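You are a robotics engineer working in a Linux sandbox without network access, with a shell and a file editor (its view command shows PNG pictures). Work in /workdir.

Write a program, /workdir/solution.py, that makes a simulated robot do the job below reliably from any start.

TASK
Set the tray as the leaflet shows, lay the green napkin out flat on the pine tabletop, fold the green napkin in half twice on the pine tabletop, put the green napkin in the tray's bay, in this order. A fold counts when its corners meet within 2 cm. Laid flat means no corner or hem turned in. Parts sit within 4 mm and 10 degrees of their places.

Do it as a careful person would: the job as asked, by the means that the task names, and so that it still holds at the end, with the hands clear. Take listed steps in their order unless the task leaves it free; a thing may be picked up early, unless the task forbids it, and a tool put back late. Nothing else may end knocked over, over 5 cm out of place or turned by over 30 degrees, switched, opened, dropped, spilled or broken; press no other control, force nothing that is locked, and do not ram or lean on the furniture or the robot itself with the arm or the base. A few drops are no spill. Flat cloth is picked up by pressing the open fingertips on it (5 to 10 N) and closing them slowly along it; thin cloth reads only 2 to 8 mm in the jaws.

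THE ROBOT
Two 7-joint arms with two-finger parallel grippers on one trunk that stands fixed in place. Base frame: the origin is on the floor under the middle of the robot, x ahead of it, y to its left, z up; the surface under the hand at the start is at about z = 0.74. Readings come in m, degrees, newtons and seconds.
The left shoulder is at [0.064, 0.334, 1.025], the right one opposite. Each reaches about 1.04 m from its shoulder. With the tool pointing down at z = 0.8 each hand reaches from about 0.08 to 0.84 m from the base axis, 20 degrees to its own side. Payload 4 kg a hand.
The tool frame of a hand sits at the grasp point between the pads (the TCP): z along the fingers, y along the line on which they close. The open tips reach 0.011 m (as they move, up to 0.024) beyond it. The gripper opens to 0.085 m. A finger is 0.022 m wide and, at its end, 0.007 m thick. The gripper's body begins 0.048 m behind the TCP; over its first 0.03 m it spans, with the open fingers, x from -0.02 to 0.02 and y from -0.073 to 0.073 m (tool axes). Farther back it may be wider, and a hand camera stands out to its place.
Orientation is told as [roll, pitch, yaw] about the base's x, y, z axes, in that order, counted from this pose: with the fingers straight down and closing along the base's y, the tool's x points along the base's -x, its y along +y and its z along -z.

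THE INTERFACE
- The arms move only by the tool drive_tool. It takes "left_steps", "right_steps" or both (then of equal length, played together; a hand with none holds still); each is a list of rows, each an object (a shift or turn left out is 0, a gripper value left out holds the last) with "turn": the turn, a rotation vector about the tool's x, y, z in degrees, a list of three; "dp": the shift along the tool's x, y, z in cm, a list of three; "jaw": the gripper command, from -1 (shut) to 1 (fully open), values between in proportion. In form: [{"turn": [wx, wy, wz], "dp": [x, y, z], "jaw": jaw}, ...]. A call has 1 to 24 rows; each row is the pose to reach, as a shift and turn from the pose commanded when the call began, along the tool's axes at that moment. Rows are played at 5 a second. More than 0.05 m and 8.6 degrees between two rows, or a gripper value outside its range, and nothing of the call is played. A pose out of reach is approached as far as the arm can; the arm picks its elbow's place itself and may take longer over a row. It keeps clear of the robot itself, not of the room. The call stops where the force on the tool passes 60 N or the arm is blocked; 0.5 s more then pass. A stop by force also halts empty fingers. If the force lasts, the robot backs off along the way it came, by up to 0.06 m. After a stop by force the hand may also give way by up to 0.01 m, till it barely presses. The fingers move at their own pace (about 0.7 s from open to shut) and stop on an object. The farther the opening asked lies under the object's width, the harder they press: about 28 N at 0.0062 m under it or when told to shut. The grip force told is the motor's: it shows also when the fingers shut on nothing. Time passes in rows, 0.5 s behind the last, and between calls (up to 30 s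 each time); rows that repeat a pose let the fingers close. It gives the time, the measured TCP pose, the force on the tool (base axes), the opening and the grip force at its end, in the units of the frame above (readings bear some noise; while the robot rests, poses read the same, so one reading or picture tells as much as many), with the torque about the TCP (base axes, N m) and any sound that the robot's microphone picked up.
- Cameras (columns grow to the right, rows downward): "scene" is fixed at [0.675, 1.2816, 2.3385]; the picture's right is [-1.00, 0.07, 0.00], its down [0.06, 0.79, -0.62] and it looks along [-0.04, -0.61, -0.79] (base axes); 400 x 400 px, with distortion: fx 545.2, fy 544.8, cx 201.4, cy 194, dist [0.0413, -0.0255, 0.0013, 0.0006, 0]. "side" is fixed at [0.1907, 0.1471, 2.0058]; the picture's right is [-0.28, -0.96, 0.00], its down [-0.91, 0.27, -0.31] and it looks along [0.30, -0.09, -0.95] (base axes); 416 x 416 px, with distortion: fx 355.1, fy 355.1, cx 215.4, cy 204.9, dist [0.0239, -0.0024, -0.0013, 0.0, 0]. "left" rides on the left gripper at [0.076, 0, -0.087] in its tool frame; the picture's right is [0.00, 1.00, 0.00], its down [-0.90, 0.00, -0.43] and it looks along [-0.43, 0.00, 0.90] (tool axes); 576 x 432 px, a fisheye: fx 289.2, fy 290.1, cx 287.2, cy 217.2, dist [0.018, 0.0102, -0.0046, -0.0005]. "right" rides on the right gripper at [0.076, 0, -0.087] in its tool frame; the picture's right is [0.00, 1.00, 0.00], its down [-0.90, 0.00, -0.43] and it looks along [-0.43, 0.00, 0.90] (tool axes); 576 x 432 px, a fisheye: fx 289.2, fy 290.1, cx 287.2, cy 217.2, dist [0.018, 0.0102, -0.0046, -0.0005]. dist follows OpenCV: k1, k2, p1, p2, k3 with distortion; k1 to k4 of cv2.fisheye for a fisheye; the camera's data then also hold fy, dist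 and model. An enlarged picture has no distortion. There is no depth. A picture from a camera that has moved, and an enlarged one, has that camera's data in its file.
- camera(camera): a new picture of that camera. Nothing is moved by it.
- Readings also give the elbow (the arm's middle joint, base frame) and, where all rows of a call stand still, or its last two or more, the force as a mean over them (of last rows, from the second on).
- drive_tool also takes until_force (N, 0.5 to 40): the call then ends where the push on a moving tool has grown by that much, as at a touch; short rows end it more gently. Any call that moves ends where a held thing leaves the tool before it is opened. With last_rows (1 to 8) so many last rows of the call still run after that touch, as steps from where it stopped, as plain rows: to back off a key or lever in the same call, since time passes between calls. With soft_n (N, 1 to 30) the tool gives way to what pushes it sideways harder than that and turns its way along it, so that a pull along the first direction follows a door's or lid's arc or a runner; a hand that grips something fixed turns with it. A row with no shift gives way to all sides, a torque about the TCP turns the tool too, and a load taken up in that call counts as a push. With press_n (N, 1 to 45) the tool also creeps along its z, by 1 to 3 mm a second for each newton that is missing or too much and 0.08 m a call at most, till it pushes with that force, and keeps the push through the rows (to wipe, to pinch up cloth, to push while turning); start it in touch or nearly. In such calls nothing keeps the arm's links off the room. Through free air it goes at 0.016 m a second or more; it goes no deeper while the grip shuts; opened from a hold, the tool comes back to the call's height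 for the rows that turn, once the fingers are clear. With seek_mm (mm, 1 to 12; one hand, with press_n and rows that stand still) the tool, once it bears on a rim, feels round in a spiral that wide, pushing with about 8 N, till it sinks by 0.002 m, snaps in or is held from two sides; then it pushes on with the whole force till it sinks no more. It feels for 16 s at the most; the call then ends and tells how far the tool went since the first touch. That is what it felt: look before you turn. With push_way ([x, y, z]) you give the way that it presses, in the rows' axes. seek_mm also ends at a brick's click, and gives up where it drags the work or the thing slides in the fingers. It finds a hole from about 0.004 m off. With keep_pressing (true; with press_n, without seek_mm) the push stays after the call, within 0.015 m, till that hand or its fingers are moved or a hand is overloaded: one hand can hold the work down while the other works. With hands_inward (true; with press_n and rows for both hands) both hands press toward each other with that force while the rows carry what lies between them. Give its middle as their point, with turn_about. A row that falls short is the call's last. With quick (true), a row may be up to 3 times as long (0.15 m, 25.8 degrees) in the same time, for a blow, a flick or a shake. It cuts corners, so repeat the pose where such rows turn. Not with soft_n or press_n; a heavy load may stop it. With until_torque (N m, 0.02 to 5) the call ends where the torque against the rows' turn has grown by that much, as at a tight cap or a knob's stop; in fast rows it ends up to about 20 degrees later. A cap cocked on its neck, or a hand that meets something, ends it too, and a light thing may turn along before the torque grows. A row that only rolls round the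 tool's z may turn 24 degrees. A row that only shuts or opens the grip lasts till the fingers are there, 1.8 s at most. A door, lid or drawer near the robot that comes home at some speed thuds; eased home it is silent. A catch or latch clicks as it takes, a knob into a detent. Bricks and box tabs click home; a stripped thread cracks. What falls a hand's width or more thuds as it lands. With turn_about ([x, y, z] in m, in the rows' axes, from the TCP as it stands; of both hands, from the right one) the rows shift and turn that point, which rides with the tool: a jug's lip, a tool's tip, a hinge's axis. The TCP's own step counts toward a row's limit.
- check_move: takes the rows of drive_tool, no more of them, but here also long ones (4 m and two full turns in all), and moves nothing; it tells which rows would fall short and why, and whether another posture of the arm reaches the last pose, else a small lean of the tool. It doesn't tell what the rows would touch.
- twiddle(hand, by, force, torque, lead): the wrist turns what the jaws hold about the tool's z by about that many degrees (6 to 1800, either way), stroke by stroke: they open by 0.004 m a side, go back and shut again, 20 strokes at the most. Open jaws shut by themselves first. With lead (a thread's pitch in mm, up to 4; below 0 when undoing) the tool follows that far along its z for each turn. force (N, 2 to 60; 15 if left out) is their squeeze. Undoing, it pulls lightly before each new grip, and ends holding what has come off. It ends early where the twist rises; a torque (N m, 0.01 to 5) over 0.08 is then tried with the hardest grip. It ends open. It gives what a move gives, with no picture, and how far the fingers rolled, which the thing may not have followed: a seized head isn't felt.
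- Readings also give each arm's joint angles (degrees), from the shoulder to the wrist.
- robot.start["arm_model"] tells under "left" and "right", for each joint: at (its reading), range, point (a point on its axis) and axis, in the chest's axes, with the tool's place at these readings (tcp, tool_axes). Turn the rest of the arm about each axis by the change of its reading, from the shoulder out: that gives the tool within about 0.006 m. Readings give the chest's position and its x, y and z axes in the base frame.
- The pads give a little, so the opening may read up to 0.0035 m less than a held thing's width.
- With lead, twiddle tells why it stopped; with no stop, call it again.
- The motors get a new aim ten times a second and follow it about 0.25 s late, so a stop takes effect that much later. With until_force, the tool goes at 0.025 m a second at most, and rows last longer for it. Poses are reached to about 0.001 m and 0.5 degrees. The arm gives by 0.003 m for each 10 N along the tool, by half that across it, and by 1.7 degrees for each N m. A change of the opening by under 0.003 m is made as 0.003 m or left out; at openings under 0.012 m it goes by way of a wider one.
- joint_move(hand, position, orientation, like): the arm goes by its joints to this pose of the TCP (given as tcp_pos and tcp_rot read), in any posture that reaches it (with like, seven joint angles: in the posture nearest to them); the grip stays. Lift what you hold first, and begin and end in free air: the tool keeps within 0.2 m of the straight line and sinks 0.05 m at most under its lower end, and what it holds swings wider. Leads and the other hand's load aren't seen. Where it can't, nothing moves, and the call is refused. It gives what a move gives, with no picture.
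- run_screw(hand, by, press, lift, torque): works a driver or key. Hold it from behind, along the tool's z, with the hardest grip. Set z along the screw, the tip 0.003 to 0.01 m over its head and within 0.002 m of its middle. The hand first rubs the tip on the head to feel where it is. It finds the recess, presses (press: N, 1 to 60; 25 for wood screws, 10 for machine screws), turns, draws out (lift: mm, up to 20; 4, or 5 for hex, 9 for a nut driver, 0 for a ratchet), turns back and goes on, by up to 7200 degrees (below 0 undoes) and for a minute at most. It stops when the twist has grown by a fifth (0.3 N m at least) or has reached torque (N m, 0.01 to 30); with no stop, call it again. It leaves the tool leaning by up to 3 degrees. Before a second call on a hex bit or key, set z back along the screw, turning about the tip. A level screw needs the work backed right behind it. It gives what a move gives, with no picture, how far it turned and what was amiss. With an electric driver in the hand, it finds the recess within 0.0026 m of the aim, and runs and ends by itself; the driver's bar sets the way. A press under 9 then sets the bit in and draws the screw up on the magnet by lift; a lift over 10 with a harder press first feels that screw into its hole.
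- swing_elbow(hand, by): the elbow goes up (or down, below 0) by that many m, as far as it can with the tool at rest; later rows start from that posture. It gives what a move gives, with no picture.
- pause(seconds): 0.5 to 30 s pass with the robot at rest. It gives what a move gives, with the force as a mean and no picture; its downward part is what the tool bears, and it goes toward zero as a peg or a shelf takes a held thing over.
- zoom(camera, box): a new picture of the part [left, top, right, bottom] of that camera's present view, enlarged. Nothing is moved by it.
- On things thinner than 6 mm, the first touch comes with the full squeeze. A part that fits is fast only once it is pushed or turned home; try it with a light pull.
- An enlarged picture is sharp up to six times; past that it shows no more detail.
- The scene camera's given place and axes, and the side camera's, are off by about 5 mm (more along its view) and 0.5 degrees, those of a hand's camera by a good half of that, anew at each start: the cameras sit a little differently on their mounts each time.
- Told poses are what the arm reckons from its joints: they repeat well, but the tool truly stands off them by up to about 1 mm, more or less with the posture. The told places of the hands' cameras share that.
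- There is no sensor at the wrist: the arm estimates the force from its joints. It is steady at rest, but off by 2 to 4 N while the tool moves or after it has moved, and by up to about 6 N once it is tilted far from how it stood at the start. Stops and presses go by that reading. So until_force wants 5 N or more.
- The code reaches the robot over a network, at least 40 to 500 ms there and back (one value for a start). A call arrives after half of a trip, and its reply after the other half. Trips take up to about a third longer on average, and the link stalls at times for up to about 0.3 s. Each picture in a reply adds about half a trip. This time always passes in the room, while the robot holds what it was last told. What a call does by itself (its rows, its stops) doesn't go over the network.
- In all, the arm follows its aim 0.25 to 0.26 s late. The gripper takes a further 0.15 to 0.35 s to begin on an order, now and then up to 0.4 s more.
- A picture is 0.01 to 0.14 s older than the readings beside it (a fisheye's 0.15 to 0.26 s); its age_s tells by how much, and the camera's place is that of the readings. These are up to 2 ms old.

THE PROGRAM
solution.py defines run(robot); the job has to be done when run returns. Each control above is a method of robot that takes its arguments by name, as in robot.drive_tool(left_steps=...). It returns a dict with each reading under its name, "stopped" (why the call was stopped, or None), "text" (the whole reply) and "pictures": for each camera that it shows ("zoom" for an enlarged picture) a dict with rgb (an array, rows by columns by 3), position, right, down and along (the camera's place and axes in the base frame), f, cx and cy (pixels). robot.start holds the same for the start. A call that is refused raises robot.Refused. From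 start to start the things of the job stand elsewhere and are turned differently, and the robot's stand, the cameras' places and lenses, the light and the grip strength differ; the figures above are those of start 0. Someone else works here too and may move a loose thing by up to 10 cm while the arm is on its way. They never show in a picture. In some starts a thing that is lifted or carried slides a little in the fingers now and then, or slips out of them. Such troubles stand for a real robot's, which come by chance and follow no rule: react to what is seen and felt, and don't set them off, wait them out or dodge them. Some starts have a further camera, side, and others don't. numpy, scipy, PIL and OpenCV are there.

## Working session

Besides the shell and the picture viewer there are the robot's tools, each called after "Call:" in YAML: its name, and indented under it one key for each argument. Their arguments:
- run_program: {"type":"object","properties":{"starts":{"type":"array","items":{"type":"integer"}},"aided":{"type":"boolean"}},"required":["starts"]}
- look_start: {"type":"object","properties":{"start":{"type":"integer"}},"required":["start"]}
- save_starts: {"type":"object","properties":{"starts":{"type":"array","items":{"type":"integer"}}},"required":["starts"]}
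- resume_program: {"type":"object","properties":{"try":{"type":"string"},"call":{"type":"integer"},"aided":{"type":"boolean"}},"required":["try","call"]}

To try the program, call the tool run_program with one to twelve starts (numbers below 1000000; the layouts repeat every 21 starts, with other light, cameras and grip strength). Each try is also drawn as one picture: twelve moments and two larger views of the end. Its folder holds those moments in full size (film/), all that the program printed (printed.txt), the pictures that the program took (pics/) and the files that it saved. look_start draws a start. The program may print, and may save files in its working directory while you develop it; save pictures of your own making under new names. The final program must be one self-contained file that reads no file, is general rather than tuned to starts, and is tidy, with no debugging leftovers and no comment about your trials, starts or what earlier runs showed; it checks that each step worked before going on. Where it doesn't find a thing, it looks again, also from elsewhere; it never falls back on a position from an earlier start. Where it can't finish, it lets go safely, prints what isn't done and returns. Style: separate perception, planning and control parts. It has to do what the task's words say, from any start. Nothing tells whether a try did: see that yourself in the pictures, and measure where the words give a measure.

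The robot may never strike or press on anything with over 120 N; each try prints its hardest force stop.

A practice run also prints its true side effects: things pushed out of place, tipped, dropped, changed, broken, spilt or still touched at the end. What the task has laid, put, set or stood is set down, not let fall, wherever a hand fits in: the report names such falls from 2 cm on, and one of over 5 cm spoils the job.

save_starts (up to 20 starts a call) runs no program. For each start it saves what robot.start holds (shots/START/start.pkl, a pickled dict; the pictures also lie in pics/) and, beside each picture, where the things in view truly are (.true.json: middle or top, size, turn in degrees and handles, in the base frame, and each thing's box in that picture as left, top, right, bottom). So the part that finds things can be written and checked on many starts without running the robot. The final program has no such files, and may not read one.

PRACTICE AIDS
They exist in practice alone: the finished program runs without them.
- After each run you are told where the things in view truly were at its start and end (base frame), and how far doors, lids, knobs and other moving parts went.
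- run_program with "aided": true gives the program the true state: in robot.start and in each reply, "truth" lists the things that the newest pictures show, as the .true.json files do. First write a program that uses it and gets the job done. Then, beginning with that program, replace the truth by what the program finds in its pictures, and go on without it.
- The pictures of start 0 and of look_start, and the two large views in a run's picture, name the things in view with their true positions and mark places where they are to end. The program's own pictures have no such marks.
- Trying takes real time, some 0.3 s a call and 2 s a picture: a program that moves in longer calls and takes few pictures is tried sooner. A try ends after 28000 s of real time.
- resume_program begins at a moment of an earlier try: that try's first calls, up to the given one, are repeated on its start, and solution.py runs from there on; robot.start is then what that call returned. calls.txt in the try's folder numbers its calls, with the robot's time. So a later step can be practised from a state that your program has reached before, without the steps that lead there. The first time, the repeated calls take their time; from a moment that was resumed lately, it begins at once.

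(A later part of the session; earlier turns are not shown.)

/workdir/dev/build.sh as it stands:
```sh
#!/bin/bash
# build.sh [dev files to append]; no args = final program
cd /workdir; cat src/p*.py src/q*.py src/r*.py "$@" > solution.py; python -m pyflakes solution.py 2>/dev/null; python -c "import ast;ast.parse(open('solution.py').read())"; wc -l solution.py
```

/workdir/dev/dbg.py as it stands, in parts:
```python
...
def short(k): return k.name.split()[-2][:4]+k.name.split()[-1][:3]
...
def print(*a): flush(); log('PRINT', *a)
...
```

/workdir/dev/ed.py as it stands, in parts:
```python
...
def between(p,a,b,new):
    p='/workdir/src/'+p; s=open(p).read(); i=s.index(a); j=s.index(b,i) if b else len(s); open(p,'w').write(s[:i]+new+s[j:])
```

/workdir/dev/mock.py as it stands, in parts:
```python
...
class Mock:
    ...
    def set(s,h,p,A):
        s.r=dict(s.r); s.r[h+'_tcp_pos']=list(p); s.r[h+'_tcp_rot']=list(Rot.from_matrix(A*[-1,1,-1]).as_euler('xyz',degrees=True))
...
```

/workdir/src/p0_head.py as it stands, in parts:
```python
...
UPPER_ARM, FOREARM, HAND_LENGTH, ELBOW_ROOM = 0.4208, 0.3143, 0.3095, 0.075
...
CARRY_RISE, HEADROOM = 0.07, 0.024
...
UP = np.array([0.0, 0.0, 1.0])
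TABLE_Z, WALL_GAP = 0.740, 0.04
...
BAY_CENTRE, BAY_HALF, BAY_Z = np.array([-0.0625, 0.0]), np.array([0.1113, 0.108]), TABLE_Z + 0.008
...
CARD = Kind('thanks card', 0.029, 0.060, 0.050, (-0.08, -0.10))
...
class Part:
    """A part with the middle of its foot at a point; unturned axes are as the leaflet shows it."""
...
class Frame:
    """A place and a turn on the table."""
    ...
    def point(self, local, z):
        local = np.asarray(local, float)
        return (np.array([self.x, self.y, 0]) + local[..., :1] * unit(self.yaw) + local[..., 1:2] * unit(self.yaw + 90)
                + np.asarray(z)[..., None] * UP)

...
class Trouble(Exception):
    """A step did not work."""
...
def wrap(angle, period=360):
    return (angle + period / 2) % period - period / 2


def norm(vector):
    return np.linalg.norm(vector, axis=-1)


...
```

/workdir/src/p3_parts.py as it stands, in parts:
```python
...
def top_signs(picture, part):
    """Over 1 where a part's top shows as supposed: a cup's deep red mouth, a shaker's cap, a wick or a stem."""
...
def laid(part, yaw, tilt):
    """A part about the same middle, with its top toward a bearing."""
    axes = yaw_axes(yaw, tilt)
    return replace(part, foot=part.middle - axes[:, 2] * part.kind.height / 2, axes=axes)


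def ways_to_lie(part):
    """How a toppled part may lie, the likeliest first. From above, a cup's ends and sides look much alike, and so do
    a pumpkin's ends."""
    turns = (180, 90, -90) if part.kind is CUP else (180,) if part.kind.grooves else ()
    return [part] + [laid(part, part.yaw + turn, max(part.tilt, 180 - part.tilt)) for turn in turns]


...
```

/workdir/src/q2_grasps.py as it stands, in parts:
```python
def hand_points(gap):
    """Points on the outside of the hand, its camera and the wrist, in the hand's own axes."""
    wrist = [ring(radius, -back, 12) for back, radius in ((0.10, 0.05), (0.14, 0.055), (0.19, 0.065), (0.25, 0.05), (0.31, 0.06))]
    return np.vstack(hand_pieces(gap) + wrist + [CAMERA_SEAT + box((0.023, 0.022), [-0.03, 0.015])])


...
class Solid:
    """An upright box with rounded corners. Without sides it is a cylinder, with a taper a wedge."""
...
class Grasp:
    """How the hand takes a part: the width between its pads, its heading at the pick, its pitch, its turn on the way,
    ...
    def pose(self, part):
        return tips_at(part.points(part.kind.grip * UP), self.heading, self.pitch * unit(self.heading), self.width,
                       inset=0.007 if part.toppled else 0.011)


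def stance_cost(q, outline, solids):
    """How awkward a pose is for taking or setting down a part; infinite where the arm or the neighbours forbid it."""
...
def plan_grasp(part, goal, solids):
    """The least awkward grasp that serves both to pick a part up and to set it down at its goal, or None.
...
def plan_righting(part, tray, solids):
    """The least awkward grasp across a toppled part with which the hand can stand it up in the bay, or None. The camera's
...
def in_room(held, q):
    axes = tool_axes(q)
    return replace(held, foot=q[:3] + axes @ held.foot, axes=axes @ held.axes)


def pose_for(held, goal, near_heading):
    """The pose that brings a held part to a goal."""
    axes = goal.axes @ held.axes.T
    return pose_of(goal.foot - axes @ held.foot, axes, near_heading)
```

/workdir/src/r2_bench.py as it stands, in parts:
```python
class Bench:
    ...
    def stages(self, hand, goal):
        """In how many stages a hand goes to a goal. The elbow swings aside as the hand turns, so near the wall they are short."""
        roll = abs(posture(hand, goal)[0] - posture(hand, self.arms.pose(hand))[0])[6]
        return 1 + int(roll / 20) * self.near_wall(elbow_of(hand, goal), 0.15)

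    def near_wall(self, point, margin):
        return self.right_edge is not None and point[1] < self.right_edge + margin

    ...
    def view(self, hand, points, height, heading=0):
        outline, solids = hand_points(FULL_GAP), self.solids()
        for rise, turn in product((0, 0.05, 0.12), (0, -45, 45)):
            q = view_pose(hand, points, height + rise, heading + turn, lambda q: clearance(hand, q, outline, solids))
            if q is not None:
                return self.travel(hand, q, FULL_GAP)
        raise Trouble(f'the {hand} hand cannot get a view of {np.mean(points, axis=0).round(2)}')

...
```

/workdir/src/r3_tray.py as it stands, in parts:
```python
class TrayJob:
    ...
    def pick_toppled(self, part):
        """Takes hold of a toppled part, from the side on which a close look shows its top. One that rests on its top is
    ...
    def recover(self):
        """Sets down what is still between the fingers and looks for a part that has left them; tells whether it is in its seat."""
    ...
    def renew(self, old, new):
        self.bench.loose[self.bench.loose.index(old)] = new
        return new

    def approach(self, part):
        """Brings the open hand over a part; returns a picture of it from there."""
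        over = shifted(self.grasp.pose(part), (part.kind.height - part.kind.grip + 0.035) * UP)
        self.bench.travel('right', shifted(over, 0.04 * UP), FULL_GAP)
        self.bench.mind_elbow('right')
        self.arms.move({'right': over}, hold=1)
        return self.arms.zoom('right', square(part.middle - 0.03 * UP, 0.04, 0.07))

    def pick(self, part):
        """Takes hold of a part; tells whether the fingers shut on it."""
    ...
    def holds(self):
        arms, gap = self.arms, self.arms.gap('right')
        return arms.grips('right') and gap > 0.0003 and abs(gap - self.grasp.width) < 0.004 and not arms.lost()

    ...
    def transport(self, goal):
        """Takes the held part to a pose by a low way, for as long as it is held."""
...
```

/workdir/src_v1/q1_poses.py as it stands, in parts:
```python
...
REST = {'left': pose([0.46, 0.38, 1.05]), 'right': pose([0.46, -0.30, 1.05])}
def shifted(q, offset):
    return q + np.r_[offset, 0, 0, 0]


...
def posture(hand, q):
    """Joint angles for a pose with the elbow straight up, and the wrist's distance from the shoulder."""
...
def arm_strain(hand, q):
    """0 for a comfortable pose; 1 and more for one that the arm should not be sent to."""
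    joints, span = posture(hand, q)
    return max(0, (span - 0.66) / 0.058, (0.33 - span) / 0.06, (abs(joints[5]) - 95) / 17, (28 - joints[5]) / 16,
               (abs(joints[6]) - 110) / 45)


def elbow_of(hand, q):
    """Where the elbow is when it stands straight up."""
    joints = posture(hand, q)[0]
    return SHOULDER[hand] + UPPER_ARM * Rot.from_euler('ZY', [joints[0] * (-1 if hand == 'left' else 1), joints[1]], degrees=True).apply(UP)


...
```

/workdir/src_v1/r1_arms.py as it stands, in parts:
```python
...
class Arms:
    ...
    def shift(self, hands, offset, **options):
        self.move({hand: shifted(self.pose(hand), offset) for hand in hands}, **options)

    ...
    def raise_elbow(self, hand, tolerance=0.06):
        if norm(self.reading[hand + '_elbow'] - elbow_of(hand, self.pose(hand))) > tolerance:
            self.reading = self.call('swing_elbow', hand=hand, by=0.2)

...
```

View /workdir/dev/a.png

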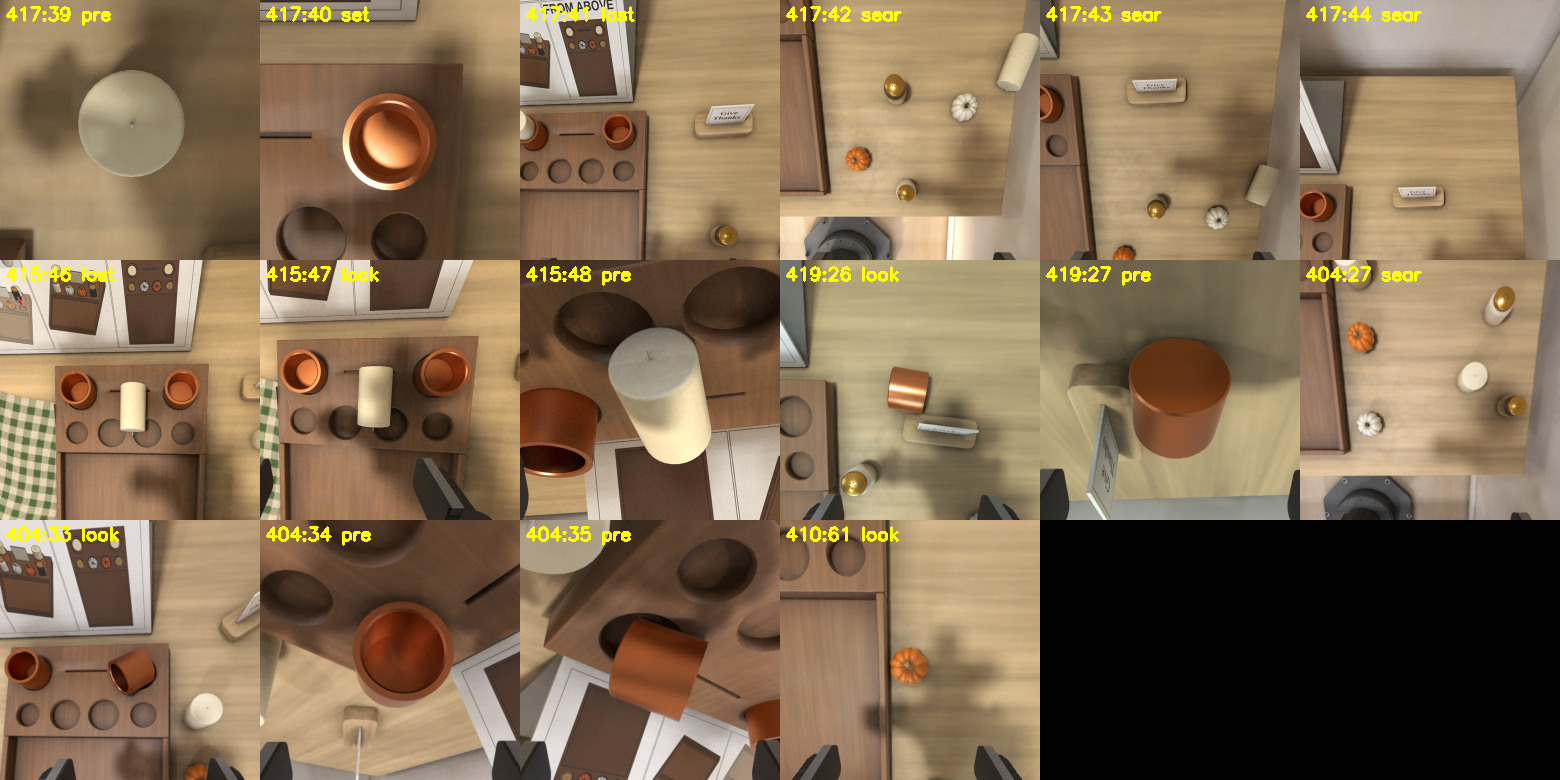

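```bash
cd /workdir/dev; cat > e61.py <<'EOF'
from ed import *
between('q2_grasps.py','def plan_stand(','def plan_righting(','''def plan_fetch(part, solids):
    """The least awkward grasp with which a round part can be taken as it stands or lies, or None."""
    headings = part.yaw + np.r_[-180, 0, 180] if part.toppled else np.r_[-150:181:10]
    grasps = [Grasp(2 * part.kind.radius, heading, pitch) for heading, pitch in product(headings, (0, -12, 12, -24, 24, -36))]
    outline = hand_points(grasps[0].open_gap)
    costs = [abs(grasp.pitch) / 30 + abs(grasp.heading) / 200 + stance_cost(grasp.pose(part), outline, solids) for grasp in grasps]
    return grasps[np.argmin(costs)] if min(costs) < np.inf else None


def plan_stand(held, start, gap, tray, solids, lying=False):
    """The least awkward pose in which a hand that comes from a start has its part in the bay, and its cost. The part
    is upright there, or else lies crosswise, so that the hand can come at it from either end."""
    kind, outline, yaw = held.kind, hand_points(gap), in_room(held, start).yaw
    solids = solids + [Solid(Frame(*REST['left'][:2], 0), (0, 0), 0.1, 2)]
    best, least = None, np.inf
    for turn, x, y in product(sorted(np.r_[-180:181:20], key=abs), (0, -0.05, 0.05), (0, -0.05, 0.05)):
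        part = Part(kind, tray.point(BAY_CENTRE + [x, y], BAY_Z + lying * (kind.radius - kind.height / 2)), np.eye(3))
        q = pose_for(held, laid(part, yaw + turn, 90 * lying), start[3] + turn)
        cost = abs(turn) / 150 + max(0, q[3]) / 250 + 3 * norm((q - start)[:2]) + 4 * np.hypot(x, y)
        cost += lying * abs(wrap(yaw + turn - 90, 180)) / 30
        if cost < least:
            cost += stance_cost(q, outline, solids)
        if cost < least:
            cost += sum(10 * max(0, arm_strain('right', shifted(way, 0.04 * UP)) - 0.9) for way in np.linspace(start, q, 7))
            if cost < least:
                best, least = q, cost
    return best, least


''')
between('r3_tray.py','''        if part.toppled:
            self.pick_toppled(part)''','        self.goal_yaw = part.yaw +','''        self.grasp = None if part.toppled else plan_grasp(part, self.place.part(tray), self.bench.solids(but=part))
        if self.grasp is None:
            return self.stand_up(part) if part.toppled else self.fetch(part)
''')
between('r3_tray.py','    def pick_toppled(self','    def recover(self','''    def stand_up(self, part):
        """Stands a toppled part up in the bay, taking it from the side on which a close look shows its top. One that rests
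        on its top is taken as if it lay level, and so needs two goes."""
        for lie in ways_to_lie(part):
            level = laid(lie, lie.yaw, min(lie.tilt, 95))
            self.grasp = plan_righting(level, self.bench.tray, self.bench.solids(but=part))
            if self.grasp is None:
                continue
            if top_signs(self.approach(level), lie) > 1 or lie.tilt > 115:
                self.pick(self.renew(part, laid(level, self.grasp.heading, level.tilt)))
                return self.set_aside()
            self.arms.shift(['right'], 0.04 * UP)
        return self.fetch(part)

    def fetch(self, part):
        """Takes a part into the bay as it stands or lies, since the hand has more room there."""
        self.grasp = None if part.kind is CARD else plan_fetch(part, self.bench.solids(but=part))
        if self.grasp is None:
            raise Trouble(f'the hand has no room to take the {part.kind.name}')
        self.approach(part)
        self.pick(part)
        return self.set_aside(part.toppled)

    def set_aside(self, lying=False):
        """Takes what is held to the bay, where it can be taken afresh; then goes on as recover does."""
        if self.held and self.holds():
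            goal, _ = plan_stand(self.held, self.arms.pose('right'), self.grasp.loose_gap, self.bench.tray, self.bench.solids(), lying)
            if goal is not None:
                self.transport(shifted(goal, HEADROOM * UP))
        return self.recover()

''')
between('r2_bench.py','    def stages(self','    def near_wall(','''    def stages(self, hand, goal):
        """In how many stages a hand goes to a goal. The elbow swings aside as the hand turns, so near the wall they are short."""
        roll = abs(posture(hand, goal)[0] - posture(hand, self.arms.pose(hand))[0])[6]
        return 1 + int(0.003 * roll / max(0.06, self.elbow_room(elbow_of(hand, goal))))

''')
between('r2_bench.py','    def near_wall(','    def view(self','''    def elbow_room(self, elbow):
        return np.inf if self.right_edge is None else elbow[1] - ELBOW_ROOM - self.right_edge + WALL_GAP

    def mind_elbow(self, hand):
        self.arms.raise_elbow(hand, 0.02 if self.elbow_room(self.arms.reading[hand + '_elbow']) < 0.075 else 0.07)

''')
EOF
python e61.py; cd ..; grep -n near_wall src/*; for d in runs/035_* runs/036_* runs/034_*; do echo "${d#runs/} $(grep -h '^first_fold' $d/log.txt | sed 's/, /,/g' | sed -E 's/.*\| S (\[[^|]*cnr.*)ERR1/\1 ERR1/' | cut -c1-330)"; done
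```

```text
035_start231 [170,347] -1.5 [349,348] rag 14 ov [13,11] cnr -12 [-1,4] cnr -9 [-2,0] hem [1.6,1.6]  cnr 241 [1,-2] cnr 259 [5,2] FL dy -7.2 sk -10.6 dw -11.6 J -22 -28 28 | S [164,344] 2.0 [180,352] rag 8 ov [-68,-80]  ERR1 [-4,0,0] [13,-4,-2] t569 n267
035_start232 [169,349] -2.5 [348,351] rag 16 ov [10,16] cnr -14 [-3,-1] cnr -13 [-4,2] hem [1.6,1.6]  cnr 245 [2,-4] cnr 252 [3,3] FL dy -7.9 sk -4.1 dw -11.8 J -21 -24 36 | S [162,345] 1.5 [179,353] rag 7 ov [-68,-78]  ERR1 [2,-1,0] [11,-6,-2] t466 n251
035_start233 first_fold k55 | S [170,395] -1.8 [348,346] rag 13 ov [9,14] | S [170,396] -2.0 [350,348] rag 14 ov [12,14] cnr -11 [0,4] cnr -12 [-2,3] hem [1.6,2.0]  cnr 240 [-1,-1] cnr 259 [6,2] FL dy -10.3 sk -9.2 dw -9.1 J -9 -30 51 TROUBLE the left hand fell short of its goal: out of reach TROUBLE the left hand fell short of its goal: out
035_start234 
035_start237 
035_start238 [170,350] -0.8 [341,345] rag 18 ov [12,10] cnr -16 [2,4] cnr -8 [1,3] hem [1.6,1.6]  cnr 246 [0,0] cnr 257 [5,0] FL dy 1.2 sk -9.6 dw 15.5 J -18 -31 30 | S [163,345] 0.8 [177,350] rag 8 ov [-71,-77]  ERR1 [1,10,-1] [3,-4,-1] t555 n274
035_start240 [172,346] -1.8 [351,352] rag 16 ov [11,10] cnr -13 [-2,5] cnr -8 [-2,0] hem [1.5,1.5]  cnr 244 [0,-1] cnr 256 [5,0] FL dy -9.4 sk -8.7 dw -10.9 J -23 -27 28 E9 | S [165,346] 0.8 [177,356] rag 9 ov [-73,-77]  ERR1 [-4,-1,-1] [4,-6,-2] t454 n237
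035_start241 [170,402] -1.5 [349,347] rag 12 ov [11,11] cnr -12 [0,3] cnr -7 [-2,0] hem [1.5,1.5]  cnr 249 [0,0] cnr 261 [6,1] FL dy -4.8 sk -8.1 dw -11.6 J -11 -44 28 E38 | S [169,403] -0.5 [175,354] rag 8 ov [-81,-80]  ERR1 [1,-3,0] [-2,-11,-2] t508 n247
035_start242 [170,298] -1.8 [349,350] rag 15 ov [12,13] cnr -15 [2,2] cnr -9 [-1,0] hem [1.6,1.1]  cnr 239 [2,-1] cnr 246 [4,-1] FL dy -3.8 sk -6.1 dw -6.5 J -32 -9 32 | S [155,300] 0.8 [176,354] rag 9 ov [-65,-68]  ERR1 [-2,3,0] [3,-4,-2] t484 n256
035_start243 [169,346] -2.2 [349,350] rag 16 ov [12,14] cnr -12 [1,4] cnr -13 [-2,4] hem [2.1,2.3]  cnr 251 [0,1] cnr 257 [6,0] FL dy -10.3 sk -2.1 dw -5.5 J -11 -52 27 | S [170,345] 0.0 [174,352] rag 8 ov [-82,-81]  ERR1 [1,-1,0] [-1,-7,-2] t530 n282
035_start245 [171,301] -1.2 [349,348] rag 12 ov [10,10] cnr -12 [-1,5] cnr -7 [-1,1] hem [1.7,1.7]  cnr 235 [0,-2] cnr 256 [3,0] FL dy -5.9 sk -13.0 dw -12.8 J -36 -3 33 | S [160,299] 2.2 [178,352] rag 10 ov [-64,-76]  ERR1 [-5,1,0] [9,-6,-1] t540 n237
035_start251 
036_start300 
036_start301 
036_start303 
036_start304 
036_start306 
036_start308 
034_start213 
034_start214 [169,346] -1.2 [350,348] rag 9 ov [10,15] cnr -17 [-2,3] cnr -11 [0,1] hem [1.7,1.7]  cnr 242 [-3,2] cnr 247 [4,-4] J -23 -28 26 | S [164,345] 0.8 [176,356] rag 8 ov [-71,-77]  ERR1 [2,-1,0] [-3,-9,-2] t441 n234
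034_start215 [169,345] -1.5 [346,346] rag 14 ov [12,14] cnr -9 [3,0] cnr -10 [-2,0] hem [1.6,1.6]  cnr 244 [3,0] cnr 251 [4,0] J -26 -13 45 | S [160,342] 0.8 [175,349] rag 9 ov [-70,-73]  ERR1 [-6,5,0] [6,-3,-1] t427 n229
034_start217 
034_start218 [169,296] -1.0 [344,346] rag 12 ov [11,12] cnr -12 [1,3] cnr -8 [-1,1] hem [2.2,1.4]  cnr 233 [0,2] cnr 255 [5,-1] J -25 -20 34 | S [158,299] 2.2 [175,351] rag 8 ov [-63,-75]  ERR1 [-5,-2,0] [2,-5,-2] t568 n277
034_start223 [170,349] 0.2 [345,347] rag 11 ov [14,10] cnr -13 [0,3] cnr -5 [-1,3] hem [1.5,1.5]  cnr 246 [0,-1] cnr 259 [7,1] J -20 -30 30 | S [164,350] 0.8 [175,355] rag 9 ov [-73,-78]  ERR1 [-3,-1,-1] [-1,-7,-2] t469 n243
034_start225 
034_start226 first_fold k56 | S [172,349] -1.0 [347,349] rag 11 ov [8,11] | S [171,350] -0.8 [347,350] rag 12 ov [10,12] cnr -11 [0,5] NOCORNER hem [39.6,40.4] MISS lay_flat k60 | S [171,350] -0.8 [347,349] rag 13 ov [10,11] | S [207,352] -0.8 [348,348] rag 13 ov [-24,-26] t567 n285
034_start227 [168,344] -1.2 [346,347] rag 11 ov [11,15] cnr -11 [0,4] cnr -10 [-1,2] hem [1.6,2.0]  cnr 234 [-1,0] cnr 243 [5,0] J -23 -28 26 | S [153,335] 0.8 [175,353] rag 10 ov [-63,-66]  ERR1 [1,-5,0] [1,-15,-4] t457 n235
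034_start228 [168,338] -2.0 [346,346] rag 13 ov [10,17] cnr -11 [0,5] cnr -12 [-2,1] hem [1.6,1.6]  cnr 238 [-1,-1] cnr 256 [6,2] J -28 -10 44 | S [160,339] 2.0 [173,353] rag 9 ov [-67,-78]  ERR1 [-1,-2,-1] [-1,-9,-3] t530 n249
034_start229 [172,352] -0.5 [349,347] rag 12 ov [11,11] cnr -7 [1,0] cnr -5 [-2,-1] hem [1.6,1.6]  cnr 245 [1,-5] cnr 259 [5,0] J -19 -31 30 | S [165,346] 1.2 [176,352] rag 9 ov [-72,-79]  ERR1 [-4,-7,-1] [2,-10,-2] t493 n239
034_start230 first_fold k50 | S [170,336] -1.8 [347,349] rag 19 ov [8,20] | S [169,342] -0.5 [346,350] rag 24 ov [12,6] | S [168,337] -3.2 [351,352] rag 18 ov [12,20] | S [165,342] -0.5 [346,350] rag 26 ov [14,20] | S [165,342] -0.5 [345,351] rag 20 ov [15,21] TROUBLE the napkin could not be brought to the table's edge
```

```bash
cd /workdir
python dev/mock.py dbg.py cl.py notray.py 2>&1 | tail -3 | cut -c1-200; cat dev/notray.py; dev/build.sh; python - <<'EOF'
import re
s=open('/workdir/solution.py').read()
for n in set(re.findall(r'def (\w+)',s))|set(re.findall(r'^([A-Z_]+)\b',s,re.M)):
    if len(re.findall(r'\b'+n+r'\b',s))<2: print('unused',n)
EOF
```

```text
second_fold k8 E228 | S [210, 373] 0 [350, 175] rag 0 ov [-35, -35] E171 | S [158, 373] 0 [350, 175] rag 0 ov [17, 17] cnr -17 hem [2.0, 2.0]  cnr 245 J 53 -20 76 E353 | S [160, 373] 0 [175, 175] rag 
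put_in_bay k13 E196 | S [150, 373] 0 [175, 175] rag 0 ov [-62, -62] E159 | S [70, 373] 0 [175, 175] rag 0 ov [17, 17] cnr -17 hem [2.0, 2.0]  J 53 -20 76 t157 n117
end t 157.90000000000003 cpu 6 elbow y -0.249
TrayJob.run = lambda s: s.bench.filled.extend(LEAFLET_STEPS)
1963 solution.py
```

Call:
run_program:
  starts: [2100,2101,2102,2103,2105,2106,2107,2109,2112,2113]

```text
start 2100: the program ran to its end; ended at 644 s after 319 calls; force stops 0; side effects: none; picture: runs/042_start2100/film.png
truly, at the start (base frame, m): copper cup middle [0.554, -0.364, 0.76], turned -65.0 degrees; copper cup middle [0.787, -0.336, 0.76], turned 67.0 degrees; salt shaker middle [0.378, -0.365, 0.769], turned -26.0 degrees; pepper shaker middle [0.375, -0.511, 0.769], turned -60.0 degrees; mini white pumpkin middle [0.466, -0.447, 0.76], turned -93.0 degrees; mini orange pumpkin middle [0.437, -0.367, 0.761], turned -81.0 degrees; thanks card middle [0.695, -0.387, 0.776], turned -85.0 degrees; votive candle middle [0.483, -0.529, 0.774], turned 29.0 degrees; votive candle middle [0.536, -0.445, 0.774], turned 42.0 degrees; green napkin middle [0.523, 0.171, 0.74], its own corners [[0.335, 0.346, 0.741], [0.351, -0.007, 0.741], [0.702, 0.003, 0.741], [0.686, 0.355, 0.741]], 100% lying open; pine tabletop top [0.64, 0.0, 0.74], turned -90.0 degrees; tray's bay top [0.484, -0.17, 0.748], turned -90.0 degrees; guest tray middle [0.545, -0.17, 0.753], turned -90.0 degrees; tray leaflet middle [0.849, -0.05, 0.873], turned -90.0 degrees; card block middle [0.695, -0.387, 0.748], turned -85.0 degrees
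truly, at the end (base frame, m): copper cup middle [0.683, -0.097, 0.776], turned -66.0 degrees; copper cup middle [0.683, -0.244, 0.776], turned 57.0 degrees; salt shaker middle [0.625, -0.09, 0.785], turned -25.0 degrees; pepper shaker middle [0.626, -0.251, 0.785], turned -60.0 degrees; mini white pumpkin middle [0.625, -0.143, 0.776], turned -89.0 degrees; mini orange pumpkin middle [0.625, -0.198, 0.777], turned -91.0 degrees; thanks card middle [0.687, -0.17, 0.786], turned -90.0 degrees; votive candle middle [0.684, -0.097, 0.794], turned 28.0 degrees; votive candle middle [0.683, -0.244, 0.794], turned 42.0 degrees; green napkin middle [0.487, -0.168, 0.752], its own corners [[0.396, -0.098, 0.752], [0.402, -0.096, 0.751], [0.394, -0.095, 0.75], [0.403, -0.099, 0.753]], 26% lying open; pine tabletop top [0.64, 0.0, 0.74], turned -90.0 degrees; tray's bay top [0.484, -0.17, 0.748], turned -90.0 degrees; guest tray middle [0.545, -0.17, 0.753], turned -90.0 degrees; tray leaflet middle [0.849, -0.05, 0.873], turned -90.0 degrees

start 2101: the program ran to its end; ended at 702 s after 329 calls; force stops 0; side effects: none; picture: runs/042_start2101/film.png
truly, at the start (base frame, m): copper cup middle [0.538, -0.326, 0.76], turned -163.0 degrees; copper cup middle [0.67, -0.309, 0.76], turned -92.0 degrees; salt shaker middle [0.78, -0.417, 0.769], turned 62.0 degrees; pepper shaker middle [0.64, -0.226, 0.769], turned -43.0 degrees; mini white pumpkin middle [0.563, -0.245, 0.76], turned 74.0 degrees; mini orange pumpkin middle [0.453, -0.255, 0.761], turned -104.0 degrees; thanks card middle [0.784, -0.289, 0.776], turned -87.0 degrees; votive candle middle [0.454, -0.333, 0.774], turned 83.0 degrees; votive candle middle [0.469, -0.428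, 0.774], turned 79.0 degrees; green napkin middle [0.61, 0.215, 0.741], its own corners [[0.467, 0.428, 0.741], [0.403, 0.08, 0.741], [0.747, 0.048, 0.781], [0.81, 0.354, 0.744]], 100% lying open; pine tabletop top [0.69, 0.1, 0.74], turned -90.0 degrees; tray's bay top [0.534, -0.07, 0.748], turned -90.0 degrees; card block middle [0.784, -0.289, 0.748], turned -87.0 degrees; guest tray middle [0.595, -0.07, 0.753], turned -90.0 degrees
truly, at the end (base frame, m): copper cup middle [0.733, 0.004, 0.776], turned -172.0 degrees; copper cup middle [0.733, -0.144, 0.776], turned -92.0 degrees; salt shaker middle [0.675, 0.01, 0.785], turned 62.0 degrees; pepper shaker middle [0.675, -0.151, 0.785], turned -43.0 degrees; mini white pumpkin middle [0.676, -0.044, 0.776], turned -91.0 degrees; mini orange pumpkin middle [0.674, -0.098, 0.777], turned -91.0 degrees; thanks card middle [0.737, -0.07, 0.786], turned -90.0 degrees; votive candle middle [0.733, 0.004, 0.794], turned 53.0 degrees; votive candle middle [0.733, -0.143, 0.794], turned 69.0 degrees; green napkin middle [0.533, -0.073, 0.751], its own corners [[0.448, 0.004, 0.751], [0.445, -0.003, 0.751], [0.442, 0.004, 0.749], [0.449, 0.0, 0.752]], 27% lying open; pine tabletop top [0.69, 0.1, 0.74], turned -90.0 degrees; tray's bay top [0.534, -0.07, 0.748], turned -90.0 degrees; guest tray middle [0.595, -0.07, 0.753], turned -90.0 degrees; card block middle [0.783, -0.288, 0.748], turned -87.0 degrees; tray leaflet middle [0.895, 0.105, 0.873], turned -90.0 degrees

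start 2102: the program ran to its end; ended at 649 s after 342 calls; force stops 0; side effects: none; picture: runs/042_start2102/film.png
truly, at the start (base frame, m): copper cup middle [0.647, -0.184, 0.76], turned 45.0 degrees; copper cup middle [0.679, -0.368, 0.76], turned 62.0 degrees; salt shaker middle [0.57, -0.277, 0.769], turned -19.0 degrees; pepper shaker middle [0.683, -0.275, 0.769], turned 87.0 degrees; mini white pumpkin middle [0.494, -0.308, 0.76], turned -145.0 degrees; mini orange pumpkin middle [0.513, -0.183, 0.761], turned -105.0 degrees; thanks card middle [0.868, -0.248, 0.776], turned -101.0 degrees; votive candle middle [0.728, -0.221, 0.774], turned -90.0 degrees; votive candle middle [0.491, -0.39, 0.774], turned -114.0 degrees; green napkin middle [0.645, 0.318, 0.74], its own corners [[0.477, 0.512, 0.741], [0.455, 0.16, 0.741], [0.805, 0.132, 0.741], [0.827, 0.484, 0.741]], 100% lying open; pine tabletop top [0.74, 0.15, 0.74], turned -90.0 degrees; tray's bay top [0.584, -0.02, 0.748], turned -90.0 degrees; guest tray middle [0.645, -0.02, 0.753], turned -90.0 degrees
truly, at the end (base frame, m): copper cup middle [0.784, 0.054, 0.776], turned 6.0 degrees; copper cup middle [0.783, -0.094, 0.776], turned 61.0 degrees; salt shaker middle [0.725, 0.062, 0.785], turned -29.0 degrees; pepper shaker middle [0.725, -0.1, 0.785], turned 87.0 degrees; mini white pumpkin middle [0.725, 0.007, 0.776], turned -90.0 degrees; mini orange pumpkin middle [0.725, -0.048, 0.777], turned -90.0 degrees; thanks card middle [0.786, -0.02, 0.786], turned -90.0 degrees; votive candle middle [0.783, -0.094, 0.794], turned -89.0 degrees; votive candle middle [0.783, 0.053, 0.794], turned -34.0 degrees; green napkin middle [0.593, -0.02, 0.753],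 its own corners [[0.504, 0.052, 0.751], [0.511, 0.052, 0.75], [0.502, 0.054, 0.749], [0.508, 0.048, 0.752]], 26% lying open; pine tabletop top [0.74, 0.15, 0.74], turned -90.0 degrees; tray's bay top [0.584, -0.02, 0.748], turned -90.0 degrees; guest tray middle [0.645, -0.02, 0.753], turned -90.0 degrees; card block middle [0.868, -0.248, 0.748], turned -101.0 degrees; tray leaflet middle [0.949, 0.1, 0.873], turned -90.0 degrees

start 2103: the program ran to its end; ended at 727 s after 320 calls; force stops 0; side effects: none; picture: runs/042_start2103/film.png
truly, at the start (base frame, m): copper cup middle [0.64, -0.374, 0.76], turned 73.0 degrees; copper cup middle [0.725, -0.387, 0.76], turned -166.0 degrees; salt shaker middle [0.552, -0.313, 0.769], turned 109.0 degrees; pepper shaker middle [0.511, -0.372, 0.769], turned -161.0 degrees; mini white pumpkin middle [0.642, -0.237, 0.76], turned 88.0 degrees; mini orange pumpkin middle [0.547, -0.222, 0.761], turned -93.0 degrees; thanks card middle [0.737, -0.261, 0.776], turned -110.0 degrees; votive candle middle [0.477, -0.278, 0.774], turned -119.0 degrees; votive candle middle [0.967, -0.246, 0.774], turned -9.0 degrees; green napkin middle [0.589, 0.269, 0.74], its own corners [[0.392, 0.416, 0.713], [0.443, 0.069, 0.741], [0.789, 0.126, 0.741], [0.726, 0.473, 0.741]], 100% lying open; pine tabletop top [0.74, 0.1, 0.74], turned -90.0 degrees; tray's bay top [0.584, -0.07, 0.748], turned -90.0 degrees; guest tray middle [0.645, -0.07, 0.753], turned -90.0 degrees; card block middle [0.737, -0.261, 0.748], turned -110.0 degrees
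truly, at the end (base frame, m): copper cup middle [0.783, 0.004, 0.776], turned 74.0 degrees; copper cup middle [0.783, -0.144, 0.776], turned -166.0 degrees; salt shaker middle [0.724, 0.012, 0.785], turned 99.0 degrees; pepper shaker middle [0.725, -0.15, 0.785], turned -161.0 degrees; mini white pumpkin middle [0.724, -0.042, 0.776], turned -89.0 degrees; mini orange pumpkin middle [0.725, -0.097, 0.777], turned -91.0 degrees; thanks card middle [0.789, -0.07, 0.786], turned -90.0 degrees; votive candle middle [0.784, 0.005, 0.794], turned -149.0 degrees; votive candle middle [0.782, -0.145, 0.794], turned -19.0 degrees; green napkin middle [0.581, -0.077, 0.752], its own corners [[0.495, -0.001, 0.751], [0.495, -0.007, 0.75], [0.495, 0.002, 0.75], [0.495, -0.007, 0.752]], 25% lying open; pine tabletop top [0.74, 0.1, 0.74], turned -90.0 degrees; tray's bay top [0.584, -0.07, 0.748], turned -90.0 degrees; guest tray middle [0.645, -0.07, 0.753], turned -90.0 degrees; card block middle [0.737, -0.261, 0.748], turned -110.0 degrees; tray leaflet middle [0.943, 0.054, 0.873], turned -89.0 degrees

start 2105: the program ran to its end; ended at 686 s after 333 calls; force stops 0; side effects: none; picture: runs/042_start2105/film.png
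truly, at the start (base frame, m): copper cup middle [0.712, -0.355, 0.76], turned -81.0 degrees; copper cup middle [0.793, -0.422, 0.76], turned 95.0 degrees; salt shaker middle [0.677, -0.426, 0.769], turned -126.0 degrees; pepper shaker middle [0.543, -0.457, 0.769], turned -40.0 degrees; mini white pumpkin middle [0.515, -0.229, 0.76], turned 24.0 degrees; mini orange pumpkin middle [0.641, -0.226, 0.761], turned -86.0 degrees; thanks card middle [0.873, -0.305, 0.776], turned -56.0 degrees; votive candle middle [0.582, -0.39, 0.774], turned -141.0 degrees; votive candle middle [0.726, -0.225, 0.774], turned -30.0 degrees; green napkin middle [0.58, 0.285, 0.739], its own corners [[0.398, 0.392, 0.675], [0.472, 0.062, 0.741], [0.802, 0.182, 0.741], [0.676, 0.512, 0.741]], 100% lying open; pine tabletop top [0.74, 0.1, 0.74], turned -90.0 degrees; tray's bay top [0.584, -0.07, 0.748], turned -90.0 degrees; guest tray middle [0.645, -0.07, 0.753], turned -90.0 degrees
truly, at the end (base frame, m): copper cup middle [0.784, 0.004, 0.776], turned -77.0 degrees; copper cup middle [0.783, -0.143, 0.776], turned 95.0 degrees; salt shaker middle [0.725, 0.012, 0.785], turned -136.0 degrees; pepper shaker middle [0.726, -0.151, 0.785], turned 2.0 degrees; mini white pumpkin middle [0.725, -0.045, 0.776], turned -90.0 degrees; mini orange pumpkin middle [0.726, -0.099, 0.777], turned -90.0 degrees; thanks card middle [0.787, -0.071, 0.786], turned -90.0 degrees; votive candle middle [0.784, 0.004, 0.794], turned -140.0 degrees; votive candle middle [0.784, -0.143, 0.794], turned -29.0 degrees; green napkin middle [0.591, -0.077, 0.753], its own corners [[0.502, -0.004, 0.753], [0.509, 0.0, 0.75], [0.501, 0.001, 0.75], [0.51, -0.008, 0.752]], 26% lying open; pine tabletop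 top [0.74, 0.1, 0.74], turned -90.0 degrees; tray's bay top [0.584, -0.07, 0.748], turned -90.0 degrees; guest tray middle [0.645, -0.07, 0.753], turned -90.0 degrees; tray leaflet middle [0.949, 0.05, 0.873], turned -90.0 degrees; card block middle [0.873, -0.305, 0.748], turned -56.0 degrees

start 2106: the program ran to its end; ended at 737 s after 334 calls; force stops 0; side effects: none; picture: runs/042_start2106/film.png
truly, at the start (base frame, m): copper cup middle [0.66, -0.411, 0.76], turned -131.0 degrees; copper cup middle [0.553, -0.497, 0.76], turned 47.0 degrees; salt shaker middle [0.793, -0.544, 0.769], turned 108.0 degrees; pepper shaker middle [0.464, -0.417, 0.769], turned -148.0 degrees; mini white pumpkin middle [0.59, -0.368, 0.76], turned -173.0 degrees; mini orange pumpkin middle [0.424, -0.343, 0.761], turned -82.0 degrees; thanks card middle [0.772, -0.424, 0.776], turned -93.0 degrees; votive candle middle [0.665, -0.321, 0.774], turned 179.0 degrees; votive candle middle [0.652, -0.487, 0.774], turned 19.0 degrees; green napkin middle [0.556, 0.203, 0.74], its own corners [[0.462, 0.442, 0.741], [0.347, 0.117, 0.703], [0.645, -0.026, 0.741], [0.782, 0.299, 0.741]], 100% lying open; pine tabletop top [0.69, 0.0, 0.74], turned -90.0 degrees; tray's bay top [0.534, -0.17, 0.748], turned -90.0 degrees; guest tray middle [0.595, -0.17, 0.753], turned -90.0 degrees
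truly, at the end (base frame, m): copper cup middle [0.733, -0.244, 0.776], turned -163.0 degrees; copper cup middle [0.733, -0.097, 0.776], turned 46.0 degrees; salt shaker middle [0.676, -0.089, 0.785], turned 108.0 degrees; pepper shaker middle [0.675, -0.25, 0.785], turned -148.0 degrees; mini white pumpkin middle [0.675, -0.143, 0.776], turned -89.0 degrees; mini orange pumpkin middle [0.674, -0.197, 0.777], turned -91.0 degrees; thanks card middle [0.737, -0.17, 0.786], turned -90.0 degrees; votive candle middle [0.734, -0.243, 0.794], turned 179.0 degrees; votive candle middle [0.734, -0.097, 0.794], turned 18.0 degrees; green napkin middle [0.534, -0.178, 0.752], its own corners [[0.449, -0.103, 0.753], [0.448, -0.102, 0.752], [0.449, -0.097, 0.751], [0.459, -0.106, 0.753]], 27% lying open; pine tabletop top [0.69, 0.0, 0.74], turned -90.0 degrees; tray's bay top [0.534, -0.17, 0.748], turned -90.0 degrees; guest tray middle [0.595, -0.17, 0.753], turned -90.0 degrees; tray leaflet middle [0.899, -0.05, 0.873], turned -90.0 degrees

start 2107: the program ran to its end; ended at 661 s after 348 calls; force stops 0; side effects: none; picture: runs/042_start2107/film.png
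truly, at the start (base frame, m): copper cup middle [0.383, -0.336, 0.76], turned -115.0 degrees; copper cup middle [0.587, -0.254, 0.76], turned 168.0 degrees; salt shaker middle [0.515, -0.292, 0.769], turned 90.0 degrees; pepper shaker middle [0.453, -0.352, 0.769], turned -86.0 degrees; mini white pumpkin middle [0.367, -0.241, 0.76], turned 33.0 degrees; mini orange pumpkin middle [0.459, -0.267, 0.761], turned -92.0 degrees; thanks card middle [0.703, -0.28, 0.776], turned -91.0 degrees; votive candle middle [0.804, -0.21, 0.774], turned 124.0 degrees; votive candle middle [0.613, -0.352, 0.774], turned 24.0 degrees; green napkin middle [0.524, 0.246, 0.74], its own corners [[0.307, 0.384, 0.741], [0.387, 0.04, 0.748], [0.73, 0.112, 0.741], [0.651, 0.456, 0.741]], 100% lying open; pine tabletop top [0.64, 0.1, 0.74], turned -90.0 degrees; tray's bay top [0.484, -0.07, 0.748], turned -90.0 degrees; guest tray middle [0.545, -0.07, 0.753], turned -90.0 degrees; card block middle [0.703, -0.28, 0.748], turned -91.0 degrees
truly, at the end (base frame, m): copper cup middle [0.686, 0.004, 0.776], turned -38.0 degrees; copper cup middle [0.682, -0.144, 0.776], turned 165.0 degrees; salt shaker middle [0.629, 0.012, 0.785], turned 88.0 degrees; pepper shaker middle [0.625, -0.149, 0.785], turned -88.0 degrees; mini white pumpkin middle [0.626, -0.041, 0.776], turned -90.0 degrees; mini orange pumpkin middle [0.625, -0.096, 0.777], turned -92.0 degrees; thanks card middle [0.688, -0.069, 0.786], turned -92.0 degrees; votive candle middle [0.682, -0.144, 0.794], turned 143.0 degrees; votive candle middle [0.685, 0.004, 0.794], turned 22.0 degrees; green napkin middle [0.488, -0.057, 0.752], its own corners [[0.401, 0.016, 0.751], [0.398, 0.007, 0.751], [0.395, 0.014,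 0.749], [0.395, 0.007, 0.752]], 26% lying open; pine tabletop top [0.64, 0.1, 0.74], turned -90.0 degrees; tray's bay top [0.485, -0.064, 0.748], turned -92.0 degrees; guest tray middle [0.546, -0.066, 0.753], turned -92.0 degrees; card block middle [0.702, -0.28, 0.748], turned -91.0 degrees; tray leaflet middle [0.849, 0.05, 0.873], turned -90.0 degrees

start 2109: the program ran to its end; ended at 627 s after 326 calls; force stops 0; side effects: none; picture: runs/042_start2109/film.png
truly, at the start (base frame, m): copper cup middle [0.536, -0.496, 0.76], turned -11.0 degrees; copper cup middle [0.706, -0.47, 0.76], turned -20.0 degrees; salt shaker middle [0.561, -0.399, 0.769], turned -147.0 degrees; pepper shaker middle [0.397, -0.317, 0.769], turned 172.0 degrees; mini white pumpkin middle [0.475, -0.363, 0.76], turned 77.0 degrees; mini orange pumpkin middle [0.459, -0.294, 0.761], turned -85.0 degrees; thanks card middle [0.72, -0.319, 0.776], turned -116.0 degrees; votive candle middle [0.447, -0.439, 0.774], turned -134.0 degrees; votive candle middle [0.53, -0.296, 0.774], turned 135.0 degrees; green napkin middle [0.527, 0.244, 0.74], its own corners [[0.425, 0.48, 0.741], [0.301, 0.151, 0.734], [0.623, 0.018, 0.741], [0.75, 0.348, 0.741]], 100% lying open; pine tabletop top [0.64, 0.05, 0.74], turned -90.0 degrees; tray's bay top [0.484, -0.12, 0.748], turned -90.0 degrees; guest tray middle [0.545, -0.12, 0.753], turned -90.0 degrees; tray leaflet middle [0.841, 0.002, 0.873], turned -90.0 degrees; card block middle [0.72, -0.319, 0.748], turned -116.0 degrees
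truly, at the end (base frame, m): copper cup middle [0.684, -0.047, 0.776], turned -12.0 degrees; copper cup middle [0.683, -0.194, 0.776], turned -19.0 degrees; salt shaker middle [0.625, -0.04, 0.785], turned -147.0 degrees; pepper shaker middle [0.625, -0.201, 0.785], turned 172.0 degrees; mini white pumpkin middle [0.625, -0.092, 0.776], turned -89.0 degrees; mini orange pumpkin middle [0.626, -0.146, 0.777], turned -89.0 degrees; thanks card middle [0.687, -0.12, 0.786], turned -89.0 degrees; votive candle middle [0.684, -0.047, 0.794], turned -134.0 degrees; votive candle middle [0.684, -0.193, 0.794], turned 135.0 degrees; green napkin middle [0.491, -0.119, 0.754], its own corners [[0.399, -0.048, 0.753], [0.409, -0.042, 0.751], [0.399, -0.043, 0.75], [0.411, -0.05, 0.753]], 26% lying open; pine tabletop top [0.64, 0.05, 0.74], turned -90.0 degrees; tray's bay top [0.484, -0.12, 0.748], turned -90.0 degrees; guest tray middle [0.545, -0.12, 0.753], turned -90.0 degrees; card block middle [0.72, -0.319, 0.748], turned -116.0 degrees; tray leaflet middle [0.841, 0.002, 0.873], turned -90.0 degrees

start 2112: the program ran to its end; ended at 745 s after 329 calls; force stops 0; side effects: none; picture: runs/042_start2112/film.png
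truly, at the start (base frame, m): copper cup middle [0.52, -0.454, 0.76], turned -143.0 degrees; copper cup middle [0.72, -0.371, 0.76], turned -10.0 degrees; salt shaker middle [0.535, -0.534, 0.769], turned 126.0 degrees; pepper shaker middle [0.333, -0.546, 0.769], turned -28.0 degrees; mini white pumpkin middle [0.335, -0.467, 0.76], turned 98.0 degrees; mini orange pumpkin middle [0.428, -0.431, 0.761], turned -106.0 degrees; thanks card middle [0.657, -0.466, 0.776], turned -91.0 degrees; votive candle middle [0.443, -0.577, 0.774], turned 81.0 degrees; votive candle middle [0.351, -0.399, 0.774], turned 75.0 degrees; green napkin middle [0.473, 0.18, 0.74], its own corners [[0.313, 0.381, 0.741], [0.277, 0.029, 0.741], [0.625, -0.012, 0.741], [0.661, 0.339, 0.741]], 100% lying open; pine tabletop top [0.59, -0.05, 0.74], turned -90.0 degrees; tray's bay top [0.434, -0.22, 0.748], turned -90.0 degrees; tray leaflet middle [0.799, -0.1, 0.873], turned -90.0 degrees; card block middle [0.657, -0.466, 0.748], turned -91.0 degrees; guest tray middle [0.495, -0.22, 0.753], turned -90.0 degrees
truly, at the end (base frame, m): copper cup middle [0.634, -0.147, 0.776], turned -143.0 degrees; copper cup middle [0.634, -0.294, 0.776], turned -10.0 degrees; salt shaker middle [0.575, -0.139, 0.785], turned 123.0 degrees; pepper shaker middle [0.576, -0.301, 0.785], turned -28.0 degrees; mini white pumpkin middle [0.576, -0.193, 0.776], turned -91.0 degrees; mini orange pumpkin middle [0.574, -0.248, 0.777], turned -90.0 degrees; thanks card middle [0.635, -0.22, 0.786], turned -90.0 degrees; votive candle middle [0.634, -0.293, 0.794], turned 82.0 degrees; votive candle middle [0.633, -0.148, 0.794], turned 75.0 degrees; green napkin middle [0.444, -0.219, 0.755], its own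 corners [[0.355, -0.144, 0.751], [0.368, -0.146, 0.75], [0.355, -0.143, 0.75], [0.36, -0.154, 0.752]], 25% lying open; pine tabletop top [0.59, -0.05, 0.74], turned -90.0 degrees; tray's bay top [0.434, -0.22, 0.748], turned -90.0 degrees; guest tray middle [0.495, -0.22, 0.753], turned -90.0 degrees; tray leaflet middle [0.799, -0.1, 0.873], turned -90.0 degrees

start 2113: the program ran to its end; ended at 703 s after 327 calls; force stops 0; side effects: none; picture: runs/042_start2113/film.png
truly, at the start (base frame, m): copper cup middle [0.784, -0.321, 0.76], turned -102.0 degrees; copper cup middle [0.621, -0.323, 0.76], turned -176.0 degrees; salt shaker middle [0.567, -0.222, 0.769], turned -25.0 degrees; pepper shaker middle [0.4, -0.276, 0.769], turned -156.0 degrees; mini white pumpkin middle [0.394, -0.371, 0.76], turned 72.0 degrees; mini orange pumpkin middle [0.468, -0.265, 0.761], turned -83.0 degrees; thanks card middle [0.784, -0.198, 0.776], turned -126.0 degrees; votive candle middle [0.537, -0.283, 0.774], turned -179.0 degrees; votive candle middle [0.698, -0.379, 0.774], turned -86.0 degrees; green napkin middle [0.503, 0.274, 0.74], its own corners [[0.378, 0.499, 0.741], [0.296, 0.158, 0.717], [0.621, 0.059, 0.741], [0.715, 0.399, 0.741]], 100% lying open; pine tabletop top [0.64, 0.1, 0.74], turned -90.0 degrees; tray's bay top [0.484, -0.07, 0.748], turned -90.0 degrees; guest tray middle [0.545, -0.07, 0.753], turned -90.0 degrees
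truly, at the end (base frame, m): copper cup middle [0.683, -0.144, 0.776], turned -102.0 degrees; copper cup middle [0.683, 0.003, 0.776], turned -176.0 degrees; salt shaker middle [0.626, 0.01, 0.785], turned -24.0 degrees; pepper shaker middle [0.625, -0.15, 0.785], turned -156.0 degrees; mini white pumpkin middle [0.625, -0.043, 0.776], turned -90.0 degrees; mini orange pumpkin middle [0.624, -0.098, 0.777], turned -91.0 degrees; thanks card middle [0.689, -0.07, 0.786], turned -90.0 degrees; votive candle middle [0.684, 0.002, 0.794], turned -180.0 degrees; votive candle middle [0.684, -0.143, 0.794], turned -85.0 degrees; green napkin middle [0.482, -0.072, 0.753], its own corners [[0.4, 0.008, 0.751], [0.399, 0.002, 0.751], [0.396, 0.008, 0.75], [0.405, 0.005, 0.753]], 26% lying open; pine tabletop top [0.64, 0.1, 0.74], turned -90.0 degrees; tray's bay top [0.484, -0.07, 0.748], turned -90.0 degrees; guest tray middle [0.545, -0.07, 0.753], turned -90.0 degrees; card block middle [0.784, -0.198, 0.748], turned -126.0 degrees
```

```bash
cd /workdir; cp -r src src_v2; cp solution.py dev/solution_v2.py; for d in runs/042_*; do echo "$d $(wc -c < $d/printed.txt) $(head -c 200 $d/printed.txt)"; done; ls runs/042_start2107
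```

```text
runs/042_start2100 0 
runs/042_start2101 0 
runs/042_start2102 0 
runs/042_start2103 0 
runs/042_start2105 0 
runs/042_start2106 0 
runs/042_start2107 0 
runs/042_start2109 0 
runs/042_start2112 0 
runs/042_start2113 0 
calls.txt
film
film.png
pics
printed.txt
solution.py
```

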